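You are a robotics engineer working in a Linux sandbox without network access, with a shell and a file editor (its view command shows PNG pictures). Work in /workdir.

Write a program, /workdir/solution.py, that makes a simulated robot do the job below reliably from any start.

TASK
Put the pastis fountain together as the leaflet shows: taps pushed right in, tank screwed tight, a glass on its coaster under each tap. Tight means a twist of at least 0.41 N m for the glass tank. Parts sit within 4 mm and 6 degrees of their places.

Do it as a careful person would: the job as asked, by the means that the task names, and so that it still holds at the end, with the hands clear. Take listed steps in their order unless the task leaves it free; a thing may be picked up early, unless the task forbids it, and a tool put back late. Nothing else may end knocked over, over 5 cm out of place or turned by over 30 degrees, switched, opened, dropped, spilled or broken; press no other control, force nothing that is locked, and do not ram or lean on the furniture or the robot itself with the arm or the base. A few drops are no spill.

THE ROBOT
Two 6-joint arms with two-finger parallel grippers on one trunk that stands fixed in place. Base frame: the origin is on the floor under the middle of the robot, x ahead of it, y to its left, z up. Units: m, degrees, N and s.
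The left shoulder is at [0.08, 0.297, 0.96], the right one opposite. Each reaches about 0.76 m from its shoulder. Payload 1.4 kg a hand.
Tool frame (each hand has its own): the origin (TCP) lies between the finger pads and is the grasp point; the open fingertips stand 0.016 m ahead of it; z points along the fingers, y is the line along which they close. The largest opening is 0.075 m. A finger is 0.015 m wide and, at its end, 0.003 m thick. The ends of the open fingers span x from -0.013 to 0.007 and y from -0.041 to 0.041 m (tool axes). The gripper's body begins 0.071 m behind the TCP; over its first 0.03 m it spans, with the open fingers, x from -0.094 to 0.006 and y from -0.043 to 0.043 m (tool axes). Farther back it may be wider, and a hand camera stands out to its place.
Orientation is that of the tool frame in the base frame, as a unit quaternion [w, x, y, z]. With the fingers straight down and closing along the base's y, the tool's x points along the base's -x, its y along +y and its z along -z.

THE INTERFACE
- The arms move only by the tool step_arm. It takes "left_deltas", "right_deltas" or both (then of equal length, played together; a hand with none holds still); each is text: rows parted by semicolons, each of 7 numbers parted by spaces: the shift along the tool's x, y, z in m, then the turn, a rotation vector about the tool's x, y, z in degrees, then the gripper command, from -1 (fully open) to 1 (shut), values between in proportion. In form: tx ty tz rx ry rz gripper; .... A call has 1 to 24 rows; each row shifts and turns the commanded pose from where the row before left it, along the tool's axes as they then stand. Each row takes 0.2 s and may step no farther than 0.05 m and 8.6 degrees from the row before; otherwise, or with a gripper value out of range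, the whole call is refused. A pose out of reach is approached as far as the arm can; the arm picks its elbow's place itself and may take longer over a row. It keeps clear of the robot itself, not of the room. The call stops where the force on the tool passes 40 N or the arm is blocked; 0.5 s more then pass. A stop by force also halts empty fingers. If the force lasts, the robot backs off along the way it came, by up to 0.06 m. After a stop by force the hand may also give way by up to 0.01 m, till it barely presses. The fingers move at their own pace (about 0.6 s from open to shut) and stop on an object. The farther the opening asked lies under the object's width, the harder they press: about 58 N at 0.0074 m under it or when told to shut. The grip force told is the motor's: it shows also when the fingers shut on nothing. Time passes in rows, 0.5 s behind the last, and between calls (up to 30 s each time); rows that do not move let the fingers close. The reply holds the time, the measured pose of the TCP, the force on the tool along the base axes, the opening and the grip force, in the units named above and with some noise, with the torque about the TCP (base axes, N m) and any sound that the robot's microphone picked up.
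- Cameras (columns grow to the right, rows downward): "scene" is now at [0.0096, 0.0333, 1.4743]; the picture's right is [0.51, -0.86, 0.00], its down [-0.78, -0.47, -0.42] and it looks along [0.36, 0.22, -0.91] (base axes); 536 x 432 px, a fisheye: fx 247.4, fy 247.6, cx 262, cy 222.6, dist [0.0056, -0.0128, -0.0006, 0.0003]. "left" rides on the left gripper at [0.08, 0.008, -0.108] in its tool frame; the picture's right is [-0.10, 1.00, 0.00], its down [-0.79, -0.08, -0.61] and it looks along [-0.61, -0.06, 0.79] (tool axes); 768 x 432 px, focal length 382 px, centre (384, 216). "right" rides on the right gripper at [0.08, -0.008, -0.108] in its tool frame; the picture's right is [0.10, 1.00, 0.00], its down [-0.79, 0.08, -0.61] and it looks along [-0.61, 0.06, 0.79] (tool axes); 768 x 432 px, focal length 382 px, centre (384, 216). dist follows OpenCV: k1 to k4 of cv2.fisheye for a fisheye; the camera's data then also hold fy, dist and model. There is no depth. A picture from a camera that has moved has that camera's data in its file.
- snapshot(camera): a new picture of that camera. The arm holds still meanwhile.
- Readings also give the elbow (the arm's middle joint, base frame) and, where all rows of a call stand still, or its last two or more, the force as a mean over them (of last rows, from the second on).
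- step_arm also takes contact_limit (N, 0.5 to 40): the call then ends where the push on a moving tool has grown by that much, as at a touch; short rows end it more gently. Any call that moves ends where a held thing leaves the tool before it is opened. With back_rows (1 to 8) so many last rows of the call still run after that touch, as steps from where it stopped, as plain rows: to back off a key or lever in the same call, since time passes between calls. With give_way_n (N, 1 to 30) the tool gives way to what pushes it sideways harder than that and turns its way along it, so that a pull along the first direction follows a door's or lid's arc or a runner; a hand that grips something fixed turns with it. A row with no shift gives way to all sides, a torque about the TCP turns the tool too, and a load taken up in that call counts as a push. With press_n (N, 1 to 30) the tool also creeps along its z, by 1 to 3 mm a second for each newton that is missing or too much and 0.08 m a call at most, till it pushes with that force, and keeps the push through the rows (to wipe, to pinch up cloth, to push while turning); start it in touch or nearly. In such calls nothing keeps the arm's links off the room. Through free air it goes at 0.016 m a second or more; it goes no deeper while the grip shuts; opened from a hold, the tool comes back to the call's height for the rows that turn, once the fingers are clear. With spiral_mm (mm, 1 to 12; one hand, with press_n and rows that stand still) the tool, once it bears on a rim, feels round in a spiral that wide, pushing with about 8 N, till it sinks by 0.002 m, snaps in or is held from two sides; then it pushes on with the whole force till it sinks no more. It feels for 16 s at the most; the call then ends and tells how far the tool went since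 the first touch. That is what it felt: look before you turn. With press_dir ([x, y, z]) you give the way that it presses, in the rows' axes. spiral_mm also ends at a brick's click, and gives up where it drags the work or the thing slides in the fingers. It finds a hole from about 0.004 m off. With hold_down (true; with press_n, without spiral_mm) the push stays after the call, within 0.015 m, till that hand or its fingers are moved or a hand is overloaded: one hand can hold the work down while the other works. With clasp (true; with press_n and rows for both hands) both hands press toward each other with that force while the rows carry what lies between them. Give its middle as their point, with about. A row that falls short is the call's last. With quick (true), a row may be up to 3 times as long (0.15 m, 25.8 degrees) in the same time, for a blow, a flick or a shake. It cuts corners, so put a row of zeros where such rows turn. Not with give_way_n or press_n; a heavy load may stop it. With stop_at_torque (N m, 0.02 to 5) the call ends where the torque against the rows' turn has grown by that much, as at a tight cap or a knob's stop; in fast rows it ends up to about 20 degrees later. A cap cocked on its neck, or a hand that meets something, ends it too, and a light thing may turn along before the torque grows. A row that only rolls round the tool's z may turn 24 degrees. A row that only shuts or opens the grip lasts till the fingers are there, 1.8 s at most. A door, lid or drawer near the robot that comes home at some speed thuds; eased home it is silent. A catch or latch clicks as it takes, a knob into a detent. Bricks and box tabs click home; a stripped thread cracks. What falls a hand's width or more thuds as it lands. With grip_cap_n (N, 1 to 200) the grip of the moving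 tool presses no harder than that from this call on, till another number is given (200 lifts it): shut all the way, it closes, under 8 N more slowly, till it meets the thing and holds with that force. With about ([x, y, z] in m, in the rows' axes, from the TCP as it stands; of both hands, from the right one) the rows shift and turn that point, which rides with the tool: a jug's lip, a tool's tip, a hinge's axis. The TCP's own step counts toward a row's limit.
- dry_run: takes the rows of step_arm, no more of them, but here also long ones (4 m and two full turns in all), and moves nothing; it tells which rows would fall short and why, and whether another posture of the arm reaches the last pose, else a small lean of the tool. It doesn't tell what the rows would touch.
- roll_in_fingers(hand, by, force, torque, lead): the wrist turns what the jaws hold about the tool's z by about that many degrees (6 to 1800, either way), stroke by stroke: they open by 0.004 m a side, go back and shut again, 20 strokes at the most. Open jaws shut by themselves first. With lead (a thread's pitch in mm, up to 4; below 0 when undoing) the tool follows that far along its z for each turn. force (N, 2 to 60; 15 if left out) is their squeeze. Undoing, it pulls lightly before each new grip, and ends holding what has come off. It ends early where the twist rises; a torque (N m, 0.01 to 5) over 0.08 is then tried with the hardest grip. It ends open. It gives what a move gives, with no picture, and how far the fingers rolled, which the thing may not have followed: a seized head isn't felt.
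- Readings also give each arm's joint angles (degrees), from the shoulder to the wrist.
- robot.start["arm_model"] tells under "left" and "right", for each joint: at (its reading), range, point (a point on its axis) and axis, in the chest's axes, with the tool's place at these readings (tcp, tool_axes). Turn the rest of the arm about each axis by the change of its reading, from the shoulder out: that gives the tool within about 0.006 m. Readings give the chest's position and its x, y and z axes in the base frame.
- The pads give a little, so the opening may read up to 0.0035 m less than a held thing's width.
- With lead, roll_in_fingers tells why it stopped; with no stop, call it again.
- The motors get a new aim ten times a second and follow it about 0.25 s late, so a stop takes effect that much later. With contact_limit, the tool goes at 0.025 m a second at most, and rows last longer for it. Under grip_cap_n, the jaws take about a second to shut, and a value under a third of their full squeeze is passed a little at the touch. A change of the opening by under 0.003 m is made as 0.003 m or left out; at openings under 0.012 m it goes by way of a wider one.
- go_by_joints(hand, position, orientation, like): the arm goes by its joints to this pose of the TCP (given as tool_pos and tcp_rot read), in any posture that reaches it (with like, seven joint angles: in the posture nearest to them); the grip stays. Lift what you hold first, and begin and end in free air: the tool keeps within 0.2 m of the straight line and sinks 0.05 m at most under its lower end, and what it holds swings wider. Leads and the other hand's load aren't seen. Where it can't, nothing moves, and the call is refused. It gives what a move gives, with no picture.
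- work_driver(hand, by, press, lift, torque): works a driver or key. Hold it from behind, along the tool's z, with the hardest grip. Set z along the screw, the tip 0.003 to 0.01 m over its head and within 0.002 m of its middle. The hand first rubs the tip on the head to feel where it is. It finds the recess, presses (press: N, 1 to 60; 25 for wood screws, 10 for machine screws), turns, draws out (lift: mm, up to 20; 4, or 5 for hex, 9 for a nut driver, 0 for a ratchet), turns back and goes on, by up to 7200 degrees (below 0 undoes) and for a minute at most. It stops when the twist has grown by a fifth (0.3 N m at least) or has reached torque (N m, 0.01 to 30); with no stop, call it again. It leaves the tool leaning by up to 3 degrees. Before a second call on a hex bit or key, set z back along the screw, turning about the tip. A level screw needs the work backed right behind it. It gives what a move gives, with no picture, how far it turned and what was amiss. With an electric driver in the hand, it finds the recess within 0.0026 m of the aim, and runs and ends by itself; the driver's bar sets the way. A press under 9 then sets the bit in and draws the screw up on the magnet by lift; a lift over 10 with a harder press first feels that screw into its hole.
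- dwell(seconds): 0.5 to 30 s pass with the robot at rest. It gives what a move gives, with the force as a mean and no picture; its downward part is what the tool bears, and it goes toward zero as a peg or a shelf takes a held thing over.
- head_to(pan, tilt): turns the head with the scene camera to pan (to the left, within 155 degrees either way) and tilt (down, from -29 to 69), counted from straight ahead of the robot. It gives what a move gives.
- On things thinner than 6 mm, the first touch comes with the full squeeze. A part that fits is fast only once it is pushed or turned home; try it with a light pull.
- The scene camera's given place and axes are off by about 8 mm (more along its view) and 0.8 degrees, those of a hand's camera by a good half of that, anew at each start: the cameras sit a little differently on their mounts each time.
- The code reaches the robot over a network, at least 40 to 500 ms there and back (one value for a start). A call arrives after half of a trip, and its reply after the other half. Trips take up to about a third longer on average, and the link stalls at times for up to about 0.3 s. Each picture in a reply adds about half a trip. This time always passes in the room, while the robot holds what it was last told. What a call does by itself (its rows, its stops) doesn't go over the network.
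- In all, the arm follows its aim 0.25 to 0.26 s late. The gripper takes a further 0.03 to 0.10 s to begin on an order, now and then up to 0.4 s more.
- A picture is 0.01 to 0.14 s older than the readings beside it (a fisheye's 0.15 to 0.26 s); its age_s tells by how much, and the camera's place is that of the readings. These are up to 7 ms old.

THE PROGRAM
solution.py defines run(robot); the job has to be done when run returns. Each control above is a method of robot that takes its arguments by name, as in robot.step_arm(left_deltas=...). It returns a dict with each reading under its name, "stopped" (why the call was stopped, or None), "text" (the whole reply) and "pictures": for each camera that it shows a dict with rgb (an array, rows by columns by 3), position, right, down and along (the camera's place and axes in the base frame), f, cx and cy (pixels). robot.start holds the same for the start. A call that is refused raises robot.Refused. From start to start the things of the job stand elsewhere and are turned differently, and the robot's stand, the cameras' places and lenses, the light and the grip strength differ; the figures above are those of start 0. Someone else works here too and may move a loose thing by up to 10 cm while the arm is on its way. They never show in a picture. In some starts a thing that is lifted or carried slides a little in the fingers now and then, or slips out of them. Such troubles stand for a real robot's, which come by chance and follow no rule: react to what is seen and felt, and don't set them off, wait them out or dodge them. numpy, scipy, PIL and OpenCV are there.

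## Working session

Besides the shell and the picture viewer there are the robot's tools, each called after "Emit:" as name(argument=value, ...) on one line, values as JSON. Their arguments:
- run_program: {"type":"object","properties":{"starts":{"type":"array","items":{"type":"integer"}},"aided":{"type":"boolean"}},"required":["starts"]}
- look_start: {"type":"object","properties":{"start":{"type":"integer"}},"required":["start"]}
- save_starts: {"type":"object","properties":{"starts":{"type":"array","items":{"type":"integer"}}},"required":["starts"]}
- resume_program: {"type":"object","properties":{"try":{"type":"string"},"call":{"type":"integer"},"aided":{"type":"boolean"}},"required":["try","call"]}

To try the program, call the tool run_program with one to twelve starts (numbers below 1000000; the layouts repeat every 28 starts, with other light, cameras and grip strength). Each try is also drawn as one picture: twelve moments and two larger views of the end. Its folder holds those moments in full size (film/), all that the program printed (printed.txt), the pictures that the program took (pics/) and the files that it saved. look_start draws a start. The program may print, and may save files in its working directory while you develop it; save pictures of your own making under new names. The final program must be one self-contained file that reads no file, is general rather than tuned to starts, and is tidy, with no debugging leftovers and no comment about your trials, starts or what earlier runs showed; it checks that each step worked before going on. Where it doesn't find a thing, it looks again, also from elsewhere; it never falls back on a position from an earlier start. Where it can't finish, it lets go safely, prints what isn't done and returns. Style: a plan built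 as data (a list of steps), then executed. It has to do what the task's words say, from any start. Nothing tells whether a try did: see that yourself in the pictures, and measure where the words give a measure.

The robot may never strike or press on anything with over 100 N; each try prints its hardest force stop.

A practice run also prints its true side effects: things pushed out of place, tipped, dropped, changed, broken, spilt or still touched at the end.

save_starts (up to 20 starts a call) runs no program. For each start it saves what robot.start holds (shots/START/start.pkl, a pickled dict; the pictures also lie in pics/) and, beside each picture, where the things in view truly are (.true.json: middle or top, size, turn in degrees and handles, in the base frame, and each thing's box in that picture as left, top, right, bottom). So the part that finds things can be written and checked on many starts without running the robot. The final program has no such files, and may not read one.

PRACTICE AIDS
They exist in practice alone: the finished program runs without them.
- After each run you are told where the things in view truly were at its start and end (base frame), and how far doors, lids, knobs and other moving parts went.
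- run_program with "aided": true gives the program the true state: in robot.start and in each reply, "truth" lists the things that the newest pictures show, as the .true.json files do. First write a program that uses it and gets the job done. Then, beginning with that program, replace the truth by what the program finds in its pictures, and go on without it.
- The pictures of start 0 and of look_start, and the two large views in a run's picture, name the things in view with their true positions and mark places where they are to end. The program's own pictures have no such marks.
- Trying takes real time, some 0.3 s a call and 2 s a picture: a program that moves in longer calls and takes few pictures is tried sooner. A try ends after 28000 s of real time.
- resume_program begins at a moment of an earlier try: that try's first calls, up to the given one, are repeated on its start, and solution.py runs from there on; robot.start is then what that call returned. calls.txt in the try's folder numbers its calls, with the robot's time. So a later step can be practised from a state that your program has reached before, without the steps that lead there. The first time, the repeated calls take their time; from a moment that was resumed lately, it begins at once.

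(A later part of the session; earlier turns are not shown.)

```bash
cd /workdir && cat src/p6_calib.py src/p7_room.py src/p8_job.py dev/harness.py dev/x1.py dev/env.py solution.py
```

```text
# ---------------------------------------------------------------- calibration of joints and cameras from pictures

def fit_mount(views):
    """The error of a camera's given mount, from the open fingers' outline, with its information matrix."""
    view = copy.copy(views[0])
    view.rgb, view.camera = np.mean([own.rgb for own in views], 0), view.arm.given_mount
    fingers, spread = finger_solids(view.width), [0.004, 0.004, 0.007, 0.45, 0.45, 0.45]
    fit = max((refine(fingers, view.camera @ shift(z=depth) @ inverse(view.camera), [view], spread, 24, view.camera, bare=True)
               for depth in (-0.008, 0, 0.008)), key=lambda own: own.support)
    error = inverse(view.camera) @ inverse(fit.place) @ view.camera
    covariance = 4 * fit.covariance + np.diag([0.0003, 0.0003, 0.0004, 0.05, 0.05, 0.05]) ** 2
    if fit.support < 0.25:
        return np.zeros(6), np.diag(np.power(spread, -2.0))
    return np.r_[error[:3, 3], spin_of(error)], np.linalg.inv(covariance)


def match_features(views):
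    """Tracks of SIFT features, as arrays: view, track and picture point (in focal lengths) of each sighting."""
    sift = cv2.SIFT_create(1500, contrastThreshold=0.015, enable_precise_upscale=True)
    spots, looks = [], []
    for view in views:
        free = cv2.erode(view.open_pixels(), np.ones((15, 15)))
        keys, descriptors = sift.detectAndCompute(cv2.cvtColor(view.rgb, cv2.COLOR_RGB2GRAY), free)
        spots.append((np.array([key.pt for key in keys]).reshape(-1, 2) - view.centre) / view.focal)
        looks.append(np.sqrt(descriptors / descriptors.sum(1, keepdims=True)) if keys else np.zeros((0, 128)))
    first = np.cumsum([0] + [len(own) for own in spots])
    pairs = []
    for a, b in itertools.combinations(range(len(views)), 2):
        if views[a].camera[:3, 2] @ views[b].camera[:3, 2] < 0.5 or min(len(spots[a]), len(spots[b])) < 15:
            continue
        gaps = np.sqrt(np.maximum(2 - 2 * looks[a] @ looks[b].T, 0))
        best, (nearest, second) = gaps.argmin(1), np.partition(gaps, 1, axis=1)[:, :2].T
        kept = np.flatnonzero((nearest < 0.75 * second) & (gaps.argmin(0)[best] == np.arange(len(best))))
        rays = [unit(np.insert(spots[k][own], 2, 1, axis=1) @ views[k].camera[:3, :3].T)
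                for k, own in ((a, kept), (b, best[kept]))]
        plane = unit(np.cross(views[a].camera[:3, 3] - views[b].camera[:3, 3], rays[0]))
        kept = kept[abs((plane * rays[1]).sum(1)) < 0.25]
        if len(kept) >= 15:
            agree = cv2.findEssentialMat(spots[a][kept], spots[b][best[kept]], np.eye(3), cv2.RANSAC, 0.999, 0.003)[1]
            if agree is not None and agree.sum() >= 12:
                kept = kept[agree.ravel() > 0]
                pairs.append(np.array([first[a] + kept, first[b] + best[kept]]))
    if len(pairs) < len(views):
        raise Trouble("the pictures have too little in common to calibrate the arms")
    pairs = np.hstack(pairs)
    links = sparse.coo_matrix((np.ones(pairs.shape[1]), pairs), shape=(first[-1],) * 2)
    track = sparse.csgraph.connected_components(links, directed=False)[1]
    seen_in = np.repeat(np.arange(len(views)), np.diff(first))
    sightings = np.bincount(track)
    different = np.bincount(np.unique(track * len(views) + seen_in) // len(views))
    kept = ((sightings >= 3) & (sightings == different))[track]
    return seen_in[kept], np.unique(track[kept], return_inverse=True)[1], np.vstack(spots)[kept]


def place_features(cameras, track, spots):
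    """A first place for each tracked feature: the depth at which its rays agree best."""
    rays = unit(np.einsum("nij,nj->ni", cameras[:, :3, :3], np.insert(spots, 2, 1, axis=1)))
    gather = sparse.csr_matrix((1 / np.bincount(track)[track], (track, np.arange(len(track)))))
    places = np.array([gather @ (cameras[:, :3, 3] + depth * rays) for depth in np.geomspace(0.2, 5, 14)])
    agreement = [gather @ (unit(own[track] - cameras[:, :3, 3]) * rays).sum(1) for own in places]
    return places[np.argmax(agreement, 0), np.arange(places.shape[1])]


def calibrate(views, mounts):
    """Finds each arm's joint offsets, shift and camera mount by bundle adjustment; returns the features' places.

    mounts gives, by hand, the mount's error as the fingers' outline tells it, with its information matrix.
    Unknowns: six offsets, six mount errors and three shifts for each arm, then six joint plays for each view.
    """
    seen_in, track, spots = match_features(views)
    count, rows = len(views), np.repeat(np.arange(2 * len(track)), 9)
    expected = np.zeros(30 + 6 * count)
    prior = np.diag(np.r_[np.tile([2.0, 1.5, 1.5, 3, 3, 4] + [1] * 9, 2), np.full(6 * count, 0.14)] ** -2)
    for first, hand in zip((0, 15), HANDS):
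        mount = slice(first + 6, first + 12)
        expected[mount], prior[mount, mount] = mounts[hand]
        slope = np.mean([view.arm.told.jacobian(view.joints)[:3] for view in views if view.arm.hand == hand], 0)
        tool_error = np.c_[slope * np.radians(1), np.zeros((3, 6)), np.eye(3)] / 0.003
        prior[first:first + 15, first:first + 15] += tool_error.T @ tool_error
    values = expected.copy()

    def cameras_and_slopes():
        cameras, slopes = [], np.zeros((6 * count, len(values)))
        for index, view in enumerate(views):
            arm, first = view.arm, 15 * HANDS.index(view.arm.hand)
            play = slice(30 + 6 * index, 36 + 6 * index)
            arm.chain.offsets = values[first:first + 6].copy()
            arm.chain.base = arm.told.base + values[first + 12:first + 15]
            arm.mount = arm.given_mount @ nudge(values[first + 6:first + 12])
            joints = view.joints + values[play]
            camera = arm.chain.tool(joints) @ arm.mount
            own = slopes[6 * index:6 * index + 6]
            own[:, first:first + 6] = own[:, play] = arm.chain.jacobian(joints, camera[:3, 3]) * np.radians(1)
            own[:, first + 6:first + 12] = np.kron(np.diag([1, np.radians(1)]), camera[:3, :3])
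            own[:3, first + 12:first + 15] = np.eye(3)
            cameras.append(camera)
        return np.array(cameras), slopes

    places = place_features(cameras_and_slopes()[0][seen_in], track, spots)
    columns = np.c_[6 * seen_in[:, None] + np.arange(6), 6 * count + 3 * track[:, None] + np.arange(3)]
    for reach in np.r_[np.geomspace(30, 0.8, 24), [0.8] * 6]:
        cameras, slopes = cameras_and_slopes()
        rotations, levers = cameras[seen_in, :3, :3], places[track] - cameras[seen_in, :3, 3]
        local = np.einsum("nji,nj->ni", rotations, levers)
        depth = np.maximum(local[:, 2:], 0.03)
        misses = (local[:, :2] / depth - spots) * views[0].focal
        weights = 1 / np.sqrt(1 + (misses ** 2).sum(1) / reach ** 2) / max(0.5, reach / 3)
        by_place = np.concatenate([np.broadcast_to(np.eye(2), (len(track), 2, 2)), -(local[:, :2] / depth)[..., None]], 2)
        by_place = by_place @ rotations.transpose(0, 2, 1) * (views[0].focal * weights / depth[:, 0])[:, None, None]
        blocks = np.concatenate([-by_place, np.cross(by_place, levers[:, None]), by_place], 2)
        jacobian = sparse.csr_matrix((blocks.ravel(), (rows, np.repeat(columns, 2, 0).ravel())))
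        jacobian.resize(2 * len(track), 6 * count + places.size)
        by_view, by_point = jacobian[:, :6 * count], jacobian[:, 6 * count:]
        pull = (misses * weights[:, None]).ravel()
        own = (by_point.T @ by_point + 20 * sparse.eye(places.size)).tobsr((3, 3))
        own = sparse.bsr_matrix((np.linalg.inv(own.data), own.indices, own.indptr))
        mixed = by_view.T @ by_point
        normal = slopes.T @ (by_view.T @ by_view - mixed @ own @ mixed.T).toarray() @ slopes + prior
        gradient = slopes.T @ (by_view.T @ pull - mixed @ (own @ (by_point.T @ pull))) + prior @ (values - expected)
        step = -np.linalg.solve(normal, gradient)
        values += step
        places -= (own @ (by_point.T @ pull + mixed.T @ (slopes @ step))).reshape(-1, 3)
    for view, camera in zip(views, cameras_and_slopes()[0]):
        view.camera = camera
    if (np.linalg.norm(misses, axis=1) < 1.5).sum() < 15 * count:
        raise Trouble("the calibration does not fit the pictures")
    return places[np.bincount(track, np.linalg.norm(misses, axis=1)) < np.bincount(track)]


# x, y, z, heading and lean of the left tool for the first look over the table; the right tool mirrors them
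SURVEY = [(0.34, 0.48, 0.95, 15, 0), (0.46, 0.45, 0.94, 0, 12), (0.50, 0.40, 0.98, -45, 28), (0.36, 0.36, 1.0, -15, 45),
          (0.33, 0.28, 0.94, 0, -8), (0.44, 0.26, 0.95, 55, 8), (0.45, 0.20, 0.95, -80, 5), (0.58, 0.20, 0.96, -10, 40),
          (0.44, 0.10, 0.98, 20, 32), (0.34, 0.05, 0.95, -10, 0), (0.46, 0.05, 0.95, -45, 18), (0.32, 0.16, 1.02, -5, 28)]
PARKED = (0.24, 0.50, 0.97, 45, 5)


def mirrored(hand, x, y, z, heading, lean):
    return shift(x, y * SIDE[hand], z) @ pointing(heading * SIDE[hand], lean)


# ---------------------------------------------------------------- what stands where, and ways between it

class Thing:
    """A part and what is known of its place. While it is held, hold is its pose in the tool's frame."""

    def __init__(self, kind, place, on_stand=False):
        self.kind, self.place, self.on_stand = kind, place, on_stand
        self.hold = None

    @property
    def shape(self):
        return self.kind.solids + self.kind.stand * self.on_stand

    @property
    def solids(self):
        return moved(self.shape, self.place)


def arm_balls(arm, postures, width, load=None):
    """Centres (by posture) and radii of balls that fill the hand, the forearm and a load (kind, hold)."""
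    points, _, tools = arm.chain.links(postures)
    balls = hand_balls(round(width, 3))
    if load:
        balls = np.vstack([balls, np.insert(carry(load[1], load[0].points), 3, 0, axis=1)])
    centres = balls[:, :3] @ tools[:, :3, :3].transpose(0, 2, 1) + tools[:, None, :3, 3]
    shares = np.linspace(0, 1, 7)[:, None]
    forearm = points[:, None, 2] * (1 - shares) + points[:, None, 3] * shares
    return np.concatenate([centres, forearm, points[:, 4:5]], 1), np.r_[balls[:, 3], np.full(8, 0.045)]


class Room:
    """The things on the table, for planning the arms' ways."""

    def __init__(self, arms):
        self.arms, self.things, self.board = arms, [], None

    def clearance(self, arm, postures, width, load=None, skip=(), others=None):
        """The least gap (up to 3 cm) between an arm and its surroundings, by posture; the tips' gap counts threefold."""
        postures = np.atleast_2d(postures)
        result = np.full(len(postures), -1.0)
        usable = leeway(postures) > -3
        if not usable.any():
            return result
        centres, radii = arm_balls(arm, postures[usable], width, load)
        local = carry(inverse(self.board.place), centres)
        gaps = np.minimum(self.board.kind.solids[0].gap(local), local[..., 2] + 0.012)
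        gaps = np.minimum(gaps, np.maximum(0.21 - local[..., 0] + 0.25 * local[..., 2], local[..., 2] - 0.27))
        gaps[:, :-8] = np.minimum(gaps[:, :-8], centres[:, :-8, 0] - 0.17)
        gaps = np.minimum(gaps - radii, 0.03)
        radii = np.broadcast_to(radii, gaps.shape)
        for thing in self.things if others is None else others:
            if thing.hold is None and thing not in skip:
                reach = np.linalg.norm(centres - carry(thing.place, thing.kind.middle), axis=2) - radii
                near = reach < thing.kind.radius + 0.03
                if near.any():
                    gaps[near] = np.minimum(gaps[near], gap(thing.solids, centres[near]) - radii[near])
        other = self.arms[OTHER[arm.hand]]
        if other not in skip:
            places, sizes = arm_balls(other, other.joints[None], other.width)
            near = np.linalg.norm(centres - places[0, :-8].mean(0), axis=2) < 0.35
            apart = np.linalg.norm(centres[near][:, None] - places[0], axis=2) - sizes
            gaps[near] = np.minimum(gaps[near], apart.min(1) - radii[near])
        tips = np.flatnonzero(hand_balls(round(width, 3))[:, 2] > -0.01)
        gaps[:, tips] *= 3
        result[usable] = gaps.min(1)
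        return result

    def way(self, arm, goal, skip=()):
        """Postures from where the arm stands to a goal posture, clear of everything."""
        load = arm.load and (arm.load.kind, arm.load.hold)
        ends = np.array([arm.joints, goal])
        room = np.minimum(self.clearance(arm, ends, arm.width, load, skip) - 0.002, 0.012)
        random, tools = np.random.default_rng(0), arm.chain.tool(ends)
        routes = [ends]
        for index in range(400):
            height = random.uniform(0.01, min(0.04 + index / 500, 0.3))
            aside = random.normal(size=2) * min(index / 2000, 0.08)
            turn = nudge(np.r_[0, 0, 0, random.normal(size=3) * min(index / 10, 15)])
            vias = [shift(*aside, max(height + tools[:, 2, 3].min() - own[2, 3], 0)) @ own @ turn
                    for own in (blend(*tools, share) for share in [(0.5,), (0.1, 0.9), (0, 0.7), (0.3, 1)][index % 4])]
            routes.append(np.vstack([ends[:1], arm.chain.solve(np.array(vias)), ends[1:]]))
        routes = [route for route in routes if leeway(route[1:-1]).min(initial=9) > 2]
        for route in sorted(routes, key=lambda own: strides(arm, own).sum()):
            postures = spread_over(arm, route, np.linspace(0, 1, int(strides(arm, route).sum() * 4) + 3))
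            travelled = np.linspace(0, strides(arm, route).sum(), len(postures)) * 0.003
            needed = np.minimum(np.minimum(room[0] + travelled, room[1] + travelled[::-1]), 0.012)
            if all((self.clearance(arm, postures[part], arm.width, load, skip) >= needed[part]).all()
                   for part in (slice(3, None, 6), slice(None))):
                return spread_over(arm, route, eased(int(strides(arm, route).sum() + 2.5)))
        raise Trouble(f"there is no clear way for the {arm.hand} arm")


def strides(arm, route):
    """The length of each leg of a route, in rows of a brisk move."""
    shifts = np.linalg.norm(np.diff(arm.chain.tool(route)[:, :3, 3], axis=0), axis=1)
    return np.maximum(shifts / 0.028, np.linalg.norm(np.diff(route, axis=0), axis=1) / 7.5) + 1e-6


def spread_over(arm, route, shares):
    marks = np.r_[0, np.cumsum(strides(arm, route))]
    return np.array([np.interp(shares * marks[-1], marks, column) for column in route.T]).T


# ---------------------------------------------------------------- taking and placing

def hold_costs(room, arm, tools, grip, rise, skip=()):
    """How awkward it is to stand at tool poses, to come there along the fingers and to rise from there."""
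    shape, tools = tools.shape[:-2], tools.reshape(-1, 4, 4)
    postures = arm.chain.solve(np.array([tools, tools @ shift(z=-0.03), shift(z=rise) @ tools]))
    free = leeway(postures).min(0)
    room_left = np.full(len(tools), -1.0)
    usable = free > 2
    if usable.any():
        room_left[usable] = room.clearance(arm, postures[:, usable].reshape(-1, 6), grip.opening, skip=skip).reshape(3, -1).min(0)
    costs = 0.008 / np.maximum(room_left, 1e-4) + 8 / np.maximum(free, 1) + (postures[0, :, 4] - 90) ** 2 / 50 ** 2 + (postures[0, :, 5] / 110) ** 2
    return np.where(room_left > 0.002, costs, np.inf).reshape(shape)


def best_hold(room, thing, seat, rise, hands=HANDS):
    """The cheapest way to take a thing and to put it on a seat: cost, arm, grip and the tool in the thing's frame."""
    options = []
    turns = thing.kind.turns[:, None]
    for arm in (room.arms[hand] for hand in hands):
        other = room.arms[OTHER[arm.hand]]
        for grip in GRIPS[thing.kind]:
            taking = hold_costs(room, arm, thing.place @ turns @ grip.tools, grip, 0.03, [other])
            putting = hold_costs(room, arm, seat @ turns @ grip.tools, grip, rise, [thing, other])
            costs = taking.min(0) + putting.min(0) + grip.penalty + ((grip.leans - 22) / 25) ** 2
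            lean = np.argmin(costs)
            options.append((costs[lean], arm, grip, turns[np.argmin(taking[:, lean]), 0] @ grip.tools[lean]))
    return min(options, key=lambda option: option[0])
"""Development harness: loads src as module 'sol', logs calls, saves and restores checkpoints."""
import sys,glob,pickle,os,time,types,traceback,io
import numpy as np
sol=types.ModuleType('sol');sys.modules['sol']=sol
SRC=os.environ.get('SRC','/workdir/src')
for _f in sorted(glob.glob(SRC+'/p*.py')): exec(compile(open(_f).read(),_f,'exec'),sol.__dict__)
np.set_printoptions(precision=2,suppress=True,linewidth=170)
def key(r): return '%.2f_'%r.get('clock',-1)+'_'.join('%.1f'%x for h in('left','right') for x in r.get(h+'_joint angles',[]))
class Logged:
    def __init__(s,robot):
        s._r=robot;s.start=robot.start;s.Refused=robot.Refused;s.log=[('start',{},robot.start)];s.base=0;s.truth=robot.start.get('truth');s.last=robot.start
    def __getattr__(s,n):
        if n.startswith('__'): raise AttributeError(n)
        def f(**k):
            r=getattr(s._r,n)(**k);s.log.append((n,k,{**r,'pictures':{c:{**p,'rgb':None if not s.keep else p['rgb']} for c,p in r['pictures'].items()}}));s.truth=r.get('truth') or s.truth;s.last=r;return r
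        return f
    keep=False
    @property
    def n(s): return s.base+len(s.log)-1
    def save(s): pickle.dump(s.log,open('log.pkl','wb'))
def dump(obj,f,r=None):
    class P(pickle.Pickler):
        def persistent_id(s,o):
            if isinstance(o,sol.Kind): return o.name.upper()
            if isinstance(o,Logged): return 'robot'
    P(open(f,'wb')).dump(obj)
def undump(f,r=None):
    class U(pickle.Unpickler):
        def persistent_load(s,i): return r if i=='robot' else getattr(sol,i)
    return U(open(f,'rb')).load()
def checkpoint(r,state,name=''):
    if 'left_joint angles' not in r.last: r.dwell(seconds=.5)
    dump((r.n,state),'/workdir/dev/ck/'+key(r.last)+'.pkl');print('CHECKPOINT',name,'call',r.n)
def restore(r):
    f='/workdir/dev/ck/'+key(r.start)+'.pkl'
    if r.start.get('clock') and os.path.exists(f):
        r.base,state=undump(f,r);return state
from harness import *
globals().update({k:v for k,v in sol.__dict__.items() if not k.startswith('__')})
NAMES={'fountain foot':FOOT,'blue coaster':COASTER,'pastis glass':GLASS,'tap block':BLOCK,'little tap':TAP,'rubber seal':SEAL,'ice sieve':SIEVE,'fountain lid':LID,'glass tank':TANK,'yellow parts board':BOARD}
def from_truth(t):
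    k=NAMES[t['name']]
    if k is BOARD: return shift(*t['centre'][:2],.742)@turn_z(t['yaw']+90)
    return shift(*t['centre'])@turn_z(t['yaw'])@shift(*-k.middle)
def setup(r):
    st=restore(r)
    if st: return st
    rig=Rig(r);views=[];T={}
    rig.line(rig.arms['right'],mirrored('right',*PARKED),.03)
    for h,a in rig.arms.items():
        for s in SURVEY:
            rig.line(a,mirrored(h,*s),.03);views.append(rig.picture(a));views[-1].index=r.n
            for t in [t for t in r.truth or [] if t['name'] in NAMES]: T[(t['name'],tuple(t['centre']))]=t
        rig.line(a,mirrored(h,*PARKED),.03)
    places=calibrate(views,{h:fit_mount([v for v in views if v.arm.hand==h]) for h in HANDS})
    dump((views,list(T.values()),places),'survey.pkl')
    room=Room(rig.arms)
    for t in T.values():
        k=NAMES[t['name']];th=Thing(k,from_truth(t),bool(k.stand));U=sorted([v for v in views if v.sees(np.array([t['centre']]))[0]],key=lambda v:np.linalg.norm(v.eye-t['centre']))[:8]
        f=refine(th.shape,th.place,U if k is not BOARD else views[::2],[.004]*3+[1+t['tilt']/2]*2+[1],14 if t['tilt'] else 10,wobble=.5);print(k.name,len(U),'%.2f'%f.support,(f.place-th.place)[:3,3]*1000,'tilt %.1f'%tilt_of(f.place));th.place=f.place
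        if k is BOARD: room.board=th
        else: room.things.append(th)
    checkpoint(r,(rig,room),'survey');return rig,room
def helpers(rig,room):
    def go(a,M,skip=()):
        s=rig.follow(a,room.way(a,a.chain.solve(M),skip))
        if s: print('STOP',s)
    def err(a,M): return np.r_[(a.tool-M)[:3,3]*1000,spin_of(a.tool@inverse(M))]
    def show(a,tag,M=None): print(rig.robot.n,tag,'p',a.tool[:3,3]*1000 if M is None else err(a,M),'lag',a.lag,'F',a.force,'T',a.torque,'w %.1f %.0fN'%(a.width*1000,a.squeeze),rig.reply.get('stopped') or '',rig.reply.get('sound') or '')
    def get(k,i=0): return sorted([t for t in room.things if t.kind is k],key=lambda t:t.place[0,3])[i]
    def tru(k):
        for t in rig.robot.truth or []:
            if NAMES.get(t['name']) is k: print('   truth',k.name,t['centre'],t['yaw'],t['tilt'])
    return go,err,show,get,tru
def wrapped(f):
    def run(robot):
        r=Logged(robot)
        try: f(r)
        except Exception: traceback.print_exc(file=sys.stdout)
        finally: r.save()
    return run
def skills(rig,room):
    go,err,show,get,tru=helpers(rig,room);r=rig.robot;IM=[]
    def pic(a):
        v=rig.picture(a);v.index=r.n;return v
    def refit(t,v,spread=(.003,.003,.0015,1,1,2),screens=(),reach=12):
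        f=refine(t.shape,t.place,[v],spread,reach,screens=screens);print('  refit',t.kind.name,'%.2f'%f.support,f.points,(f.place-t.place)[:3,3]*1000,spin_of(f.place@inverse(t.place)),'sd',np.sqrt(np.diag(f.covariance))*[1e3,1e3,1e3,1,1,1]);t.place=f.place
    def rehold(a,v,g):
        t=a.load;f=refine(t.kind.solids,v.tool@t.hold,[v],[.0015,.0004,.0015,1.5,4,2],10,pivot=v.tool@g.pad);h=inverse(v.tool)@f.place
        print('  rehold',t.kind.name,'%.2f'%f.support,f.points,(h-t.hold)[:3,3]*1000,spin_of(h@inverse(t.hold)),'sd',np.sqrt(np.diag(f.covariance))*[1e3,1e3,1e3,1,1,1]);t.hold=h;t.place=f.place
    def take(a,t,g,H,lift=.03):
        rig.fingers(a,g.opening);go(a,t.place@H@shift(z=-.04));refit(t,pic(a));G=t.place@H
        rig.line(a,G);rig.settle(a,G,.0008);show(a,'at grip',G);rig.fingers(a,0,g.force);show(a,'shut',G)
        t.hold=inverse(a.tool)@t.place;a.load=t
        if t.on_stand: t.on_stand=False
        rig.line(a,shift(z=lift)@G,.012);show(a,'lifted',shift(z=lift)@G);rehold(a,pic(a),g)
    def drop(a,g,back=.03):
        t=a.load;t.place=a.tool@t.hold;t.hold=None;a.load=None;rig.send({a:[a.joints+a.sag]});rig.fingers(a,g.opening);rig.line(a,a.tool@shift(z=-back))
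    def push(a,F,point=None,rows=3):
        q=a.joints.copy();lag=a.lag;want=a.sag+a.bearing(q)+a.lead_for(q,F,point=point);rig.send({a:[q+lag+(want-lag)*(i+1)/rows for i in range(rows)]})
    def park(a): go(a,mirrored(a.hand,*PARKED))
    return pic,refit,rehold,take,drop,push,park
import sys,glob,pickle,os,time;sys.path.insert(0,'/workdir/dev')
for _f in sorted(glob.glob('/workdir/src/p*.py')): exec(compile(open(_f).read(),_f,'exec'))
if 'View' not in globals(): exec(open('/workdir/dev/tmpview.py').read())
np.set_printoptions(precision=2,suppress=True,linewidth=170)
from plot import panel,sheet
def load(run):
    L=pickle.load(open(f'/workdir/runs/{run}/log.pkl','rb'));arms={h:Arm(h,L[0][2]) for h in HANDS};V=[];tr=None
    for i,(n,k,r) in enumerate(L):
        if 'left_joint angles' in r:
            for a in arms.values(): a.read(r)
        for h,p in r['pictures'].items():
            if h in HANDS and i:
                v=View(arms[h],p);v.index=i;v.truth=r.get('truth');v.other=(arms[OTHER[h]].joints.copy(),arms[OTHER[h]].width);v.given=given_camera(p);V.append(v)
    return L,arms,V
def recam(V):
    for v in V: v.camera=v.arm.chain.tool(v.joints)@v.arm.mount
def grid(im,x0,y0,w,h,s,step=20):
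    o=cv2.resize(im[y0:y0+h,x0:x0+w],None,fx=s,fy=s,interpolation=cv2.INTER_CUBIC)
    for x in range(-(-x0//step)*step,x0+w,step):
        X=int((x-x0+.5)*s);cv2.line(o,(X,0),(X,6),(0,255,255));cv2.putText(o,str(x),(X-10,18),0,.35,(0,255,255))
        for y in range(-(-y0//step)*step,y0+h,step): cv2.circle(o,(X,int((y-y0+.5)*s)),1,(0,255,255),-1)
    for y in range(-(-y0//step)*step,y0+h,step): cv2.putText(o,str(y),(0,int((y-y0+.5)*s)+4),0,.35,(0,255,255))
    return o
def loadcal(run,cal=None):
    L,arms,V=load(run)
    for h,c in pickle.load(open(f'/workdir/runs/{cal or run}/cal.pkl','rb')).items(): arms[h].chain.offsets,arms[h].chain.base,arms[h].mount=c[:3]
    recam(V);return L,arms,V

import json
def truth(s):
    T={}
    for f in glob.glob(f'/workdir/shots/{s%28}/pics/*.true.json'):
        for t in json.load(open(f))['things']: T[(t['name'],tuple(t['centre']))]=t
    return list(T.values())
def savecal(run,arms,V):
    pickle.dump({h:(a.chain.offsets,a.chain.base,a.mount) for h,a in arms.items()},open(f'/workdir/runs/{run}/cal.pkl','wb'))
    pickle.dump({v.index:v.camera for v in V},open(f'/workdir/runs/{run}/cams.pkl','wb'))
def usecams(run,V):
    C=pickle.load(open(f'/workdir/runs/{run}/cams.pkl','rb'))
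    for v in V: v.camera=C.get(v.index,v.camera)
def tile(ims,W=1500,out='a'):
    rows=[[]]
    for i in ims:
        if rows[-1] and sum(j.shape[1] for j in rows[-1])+i.shape[1]>W: rows.append([])
        rows[-1].append(i)
    o_=[]
    for r in rows:
        h=max(i.shape[0] for i in r);o=np.hstack([cv2.copyMakeBorder(i,0,h-i.shape[0],0,0,0) for i in r]);o_.append(cv2.copyMakeBorder(o,0,0,0,max(0,W-o.shape[1]),0)[:,:W])
    cv2.imwrite(f'/workdir/dev/{out}.png',np.vstack(o_))
def draw(v,solids,place,s=4,pad=14,screens=(),bare=False,plain=False,size=None,col=(0,255,0),more=()):
    P,D=outline(solids,carry(inverse(place),v.eye));P=carry(place,P)
    P=P[v.frames(v.project(P)) if bare else v.sees(P,screens)]
    if len(P)<3: return np.zeros((20,20,3),np.uint8)
    p=v.project(P);lo=np.maximum(p.min(0)-pad,0).astype(int);hi=np.minimum(p.max(0)+pad,[768,432]).astype(int)
    if size: s=size/(hi-lo).max()
    im=cv2.resize(v.rgb[lo[1]:hi[1],lo[0]:hi[0],::-1],None,fx=s,fy=s,interpolation=cv2.INTER_CUBIC);im=(255*(im/255.)**.8).astype(np.uint8)
    if not plain:
        for q in (p-lo+.5)*s-.5: cv2.circle(im,tuple((q*16).astype(int).tolist()),16 if s>2.5 else 8,col,-1,cv2.LINE_AA,4)
        for so,pl in more:
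            P=carry(pl,outline(so,carry(inverse(pl),v.eye))[0]);P=P[v.sees(P,moved(solids,place))]
            for q in (v.project(P)-lo+.5)*s-.5: cv2.circle(im,tuple((q*16).astype(int).tolist()),8,(255,0,255),-1,cv2.LINE_AA,4)
    im=im[::-1,::-1].copy();cv2.putText(im,str(getattr(v,'index','')),(3,12),0,.4,(0,255,255));return im
import sys;sys.path.insert(0,'/workdir/dev')
from x1 import *
@wrapped
def run(r):
    rig,room=setup(r);go,err,show,get,tru=helpers(rig,room);pic,refit,rehold,take,drop,push,park=skills(rig,room)
    room.board.place[2,3]=.7425
    foot=get(FOOT);block=get(BLOCK);seat=shift(z=.122)
    c,a,g,H=best_hold(room,block,foot.place@seat,.035,['left']);print(c,g.width,H)
    take(a,block,g,H);tru(BLOCK)
    def goal(h):
        T=foot.place@shift(z=h)@seat@BLOCK.turns@inverse(block.hold);return T[np.argmax(leeway(a.chain.solve(T)))]
    go(a,goal(.032));v=pic(a);rehold(a,v,g);refit(foot,v,(.002,.002,.0015,.6,.6,1),block.solids)
    pt=block.hold[:3,3]
    rig.line(a,goal(.021));rig.settle(a,goal(.021),point=pt);v=pic(a);rehold(a,v,g);refit(foot,v,(.001,.001,.001,.4,.4,1),block.solids);tru(BLOCK)
    rig.settle(a,goal(.0185),.0005,point=pt);show(a,'over',goal(0));checkpoint(r,(rig,room,g),'over peg')
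    for h in (.010,.003,-.003):
        rig.line(a,goal(h),free=False);show(a,'down',goal(0))
    for F in (4,7,10,14,20,26):
        push(a,-F*UP,a.tool@block.hold[:,3] [:] [:4] if False else carry(a.tool,pt));show(a,'F%d'%F,goal(0))
    push(a,0*UP);show(a,'F0',goal(0));v=pic(a);rehold(a,v,g);tru(BLOCK);print(rig.reply['text'][:300])
    checkpoint(r,(rig,room,g),'pressed')
    for F in (3,6,9,12,14):
        push(a,F*UP,carry(a.tool,pt));show(a,'pull%d'%F,goal(0))
        if err(a,goal(0))[2]>7: break
    pic(a);tru(BLOCK);tru(FOOT)
```

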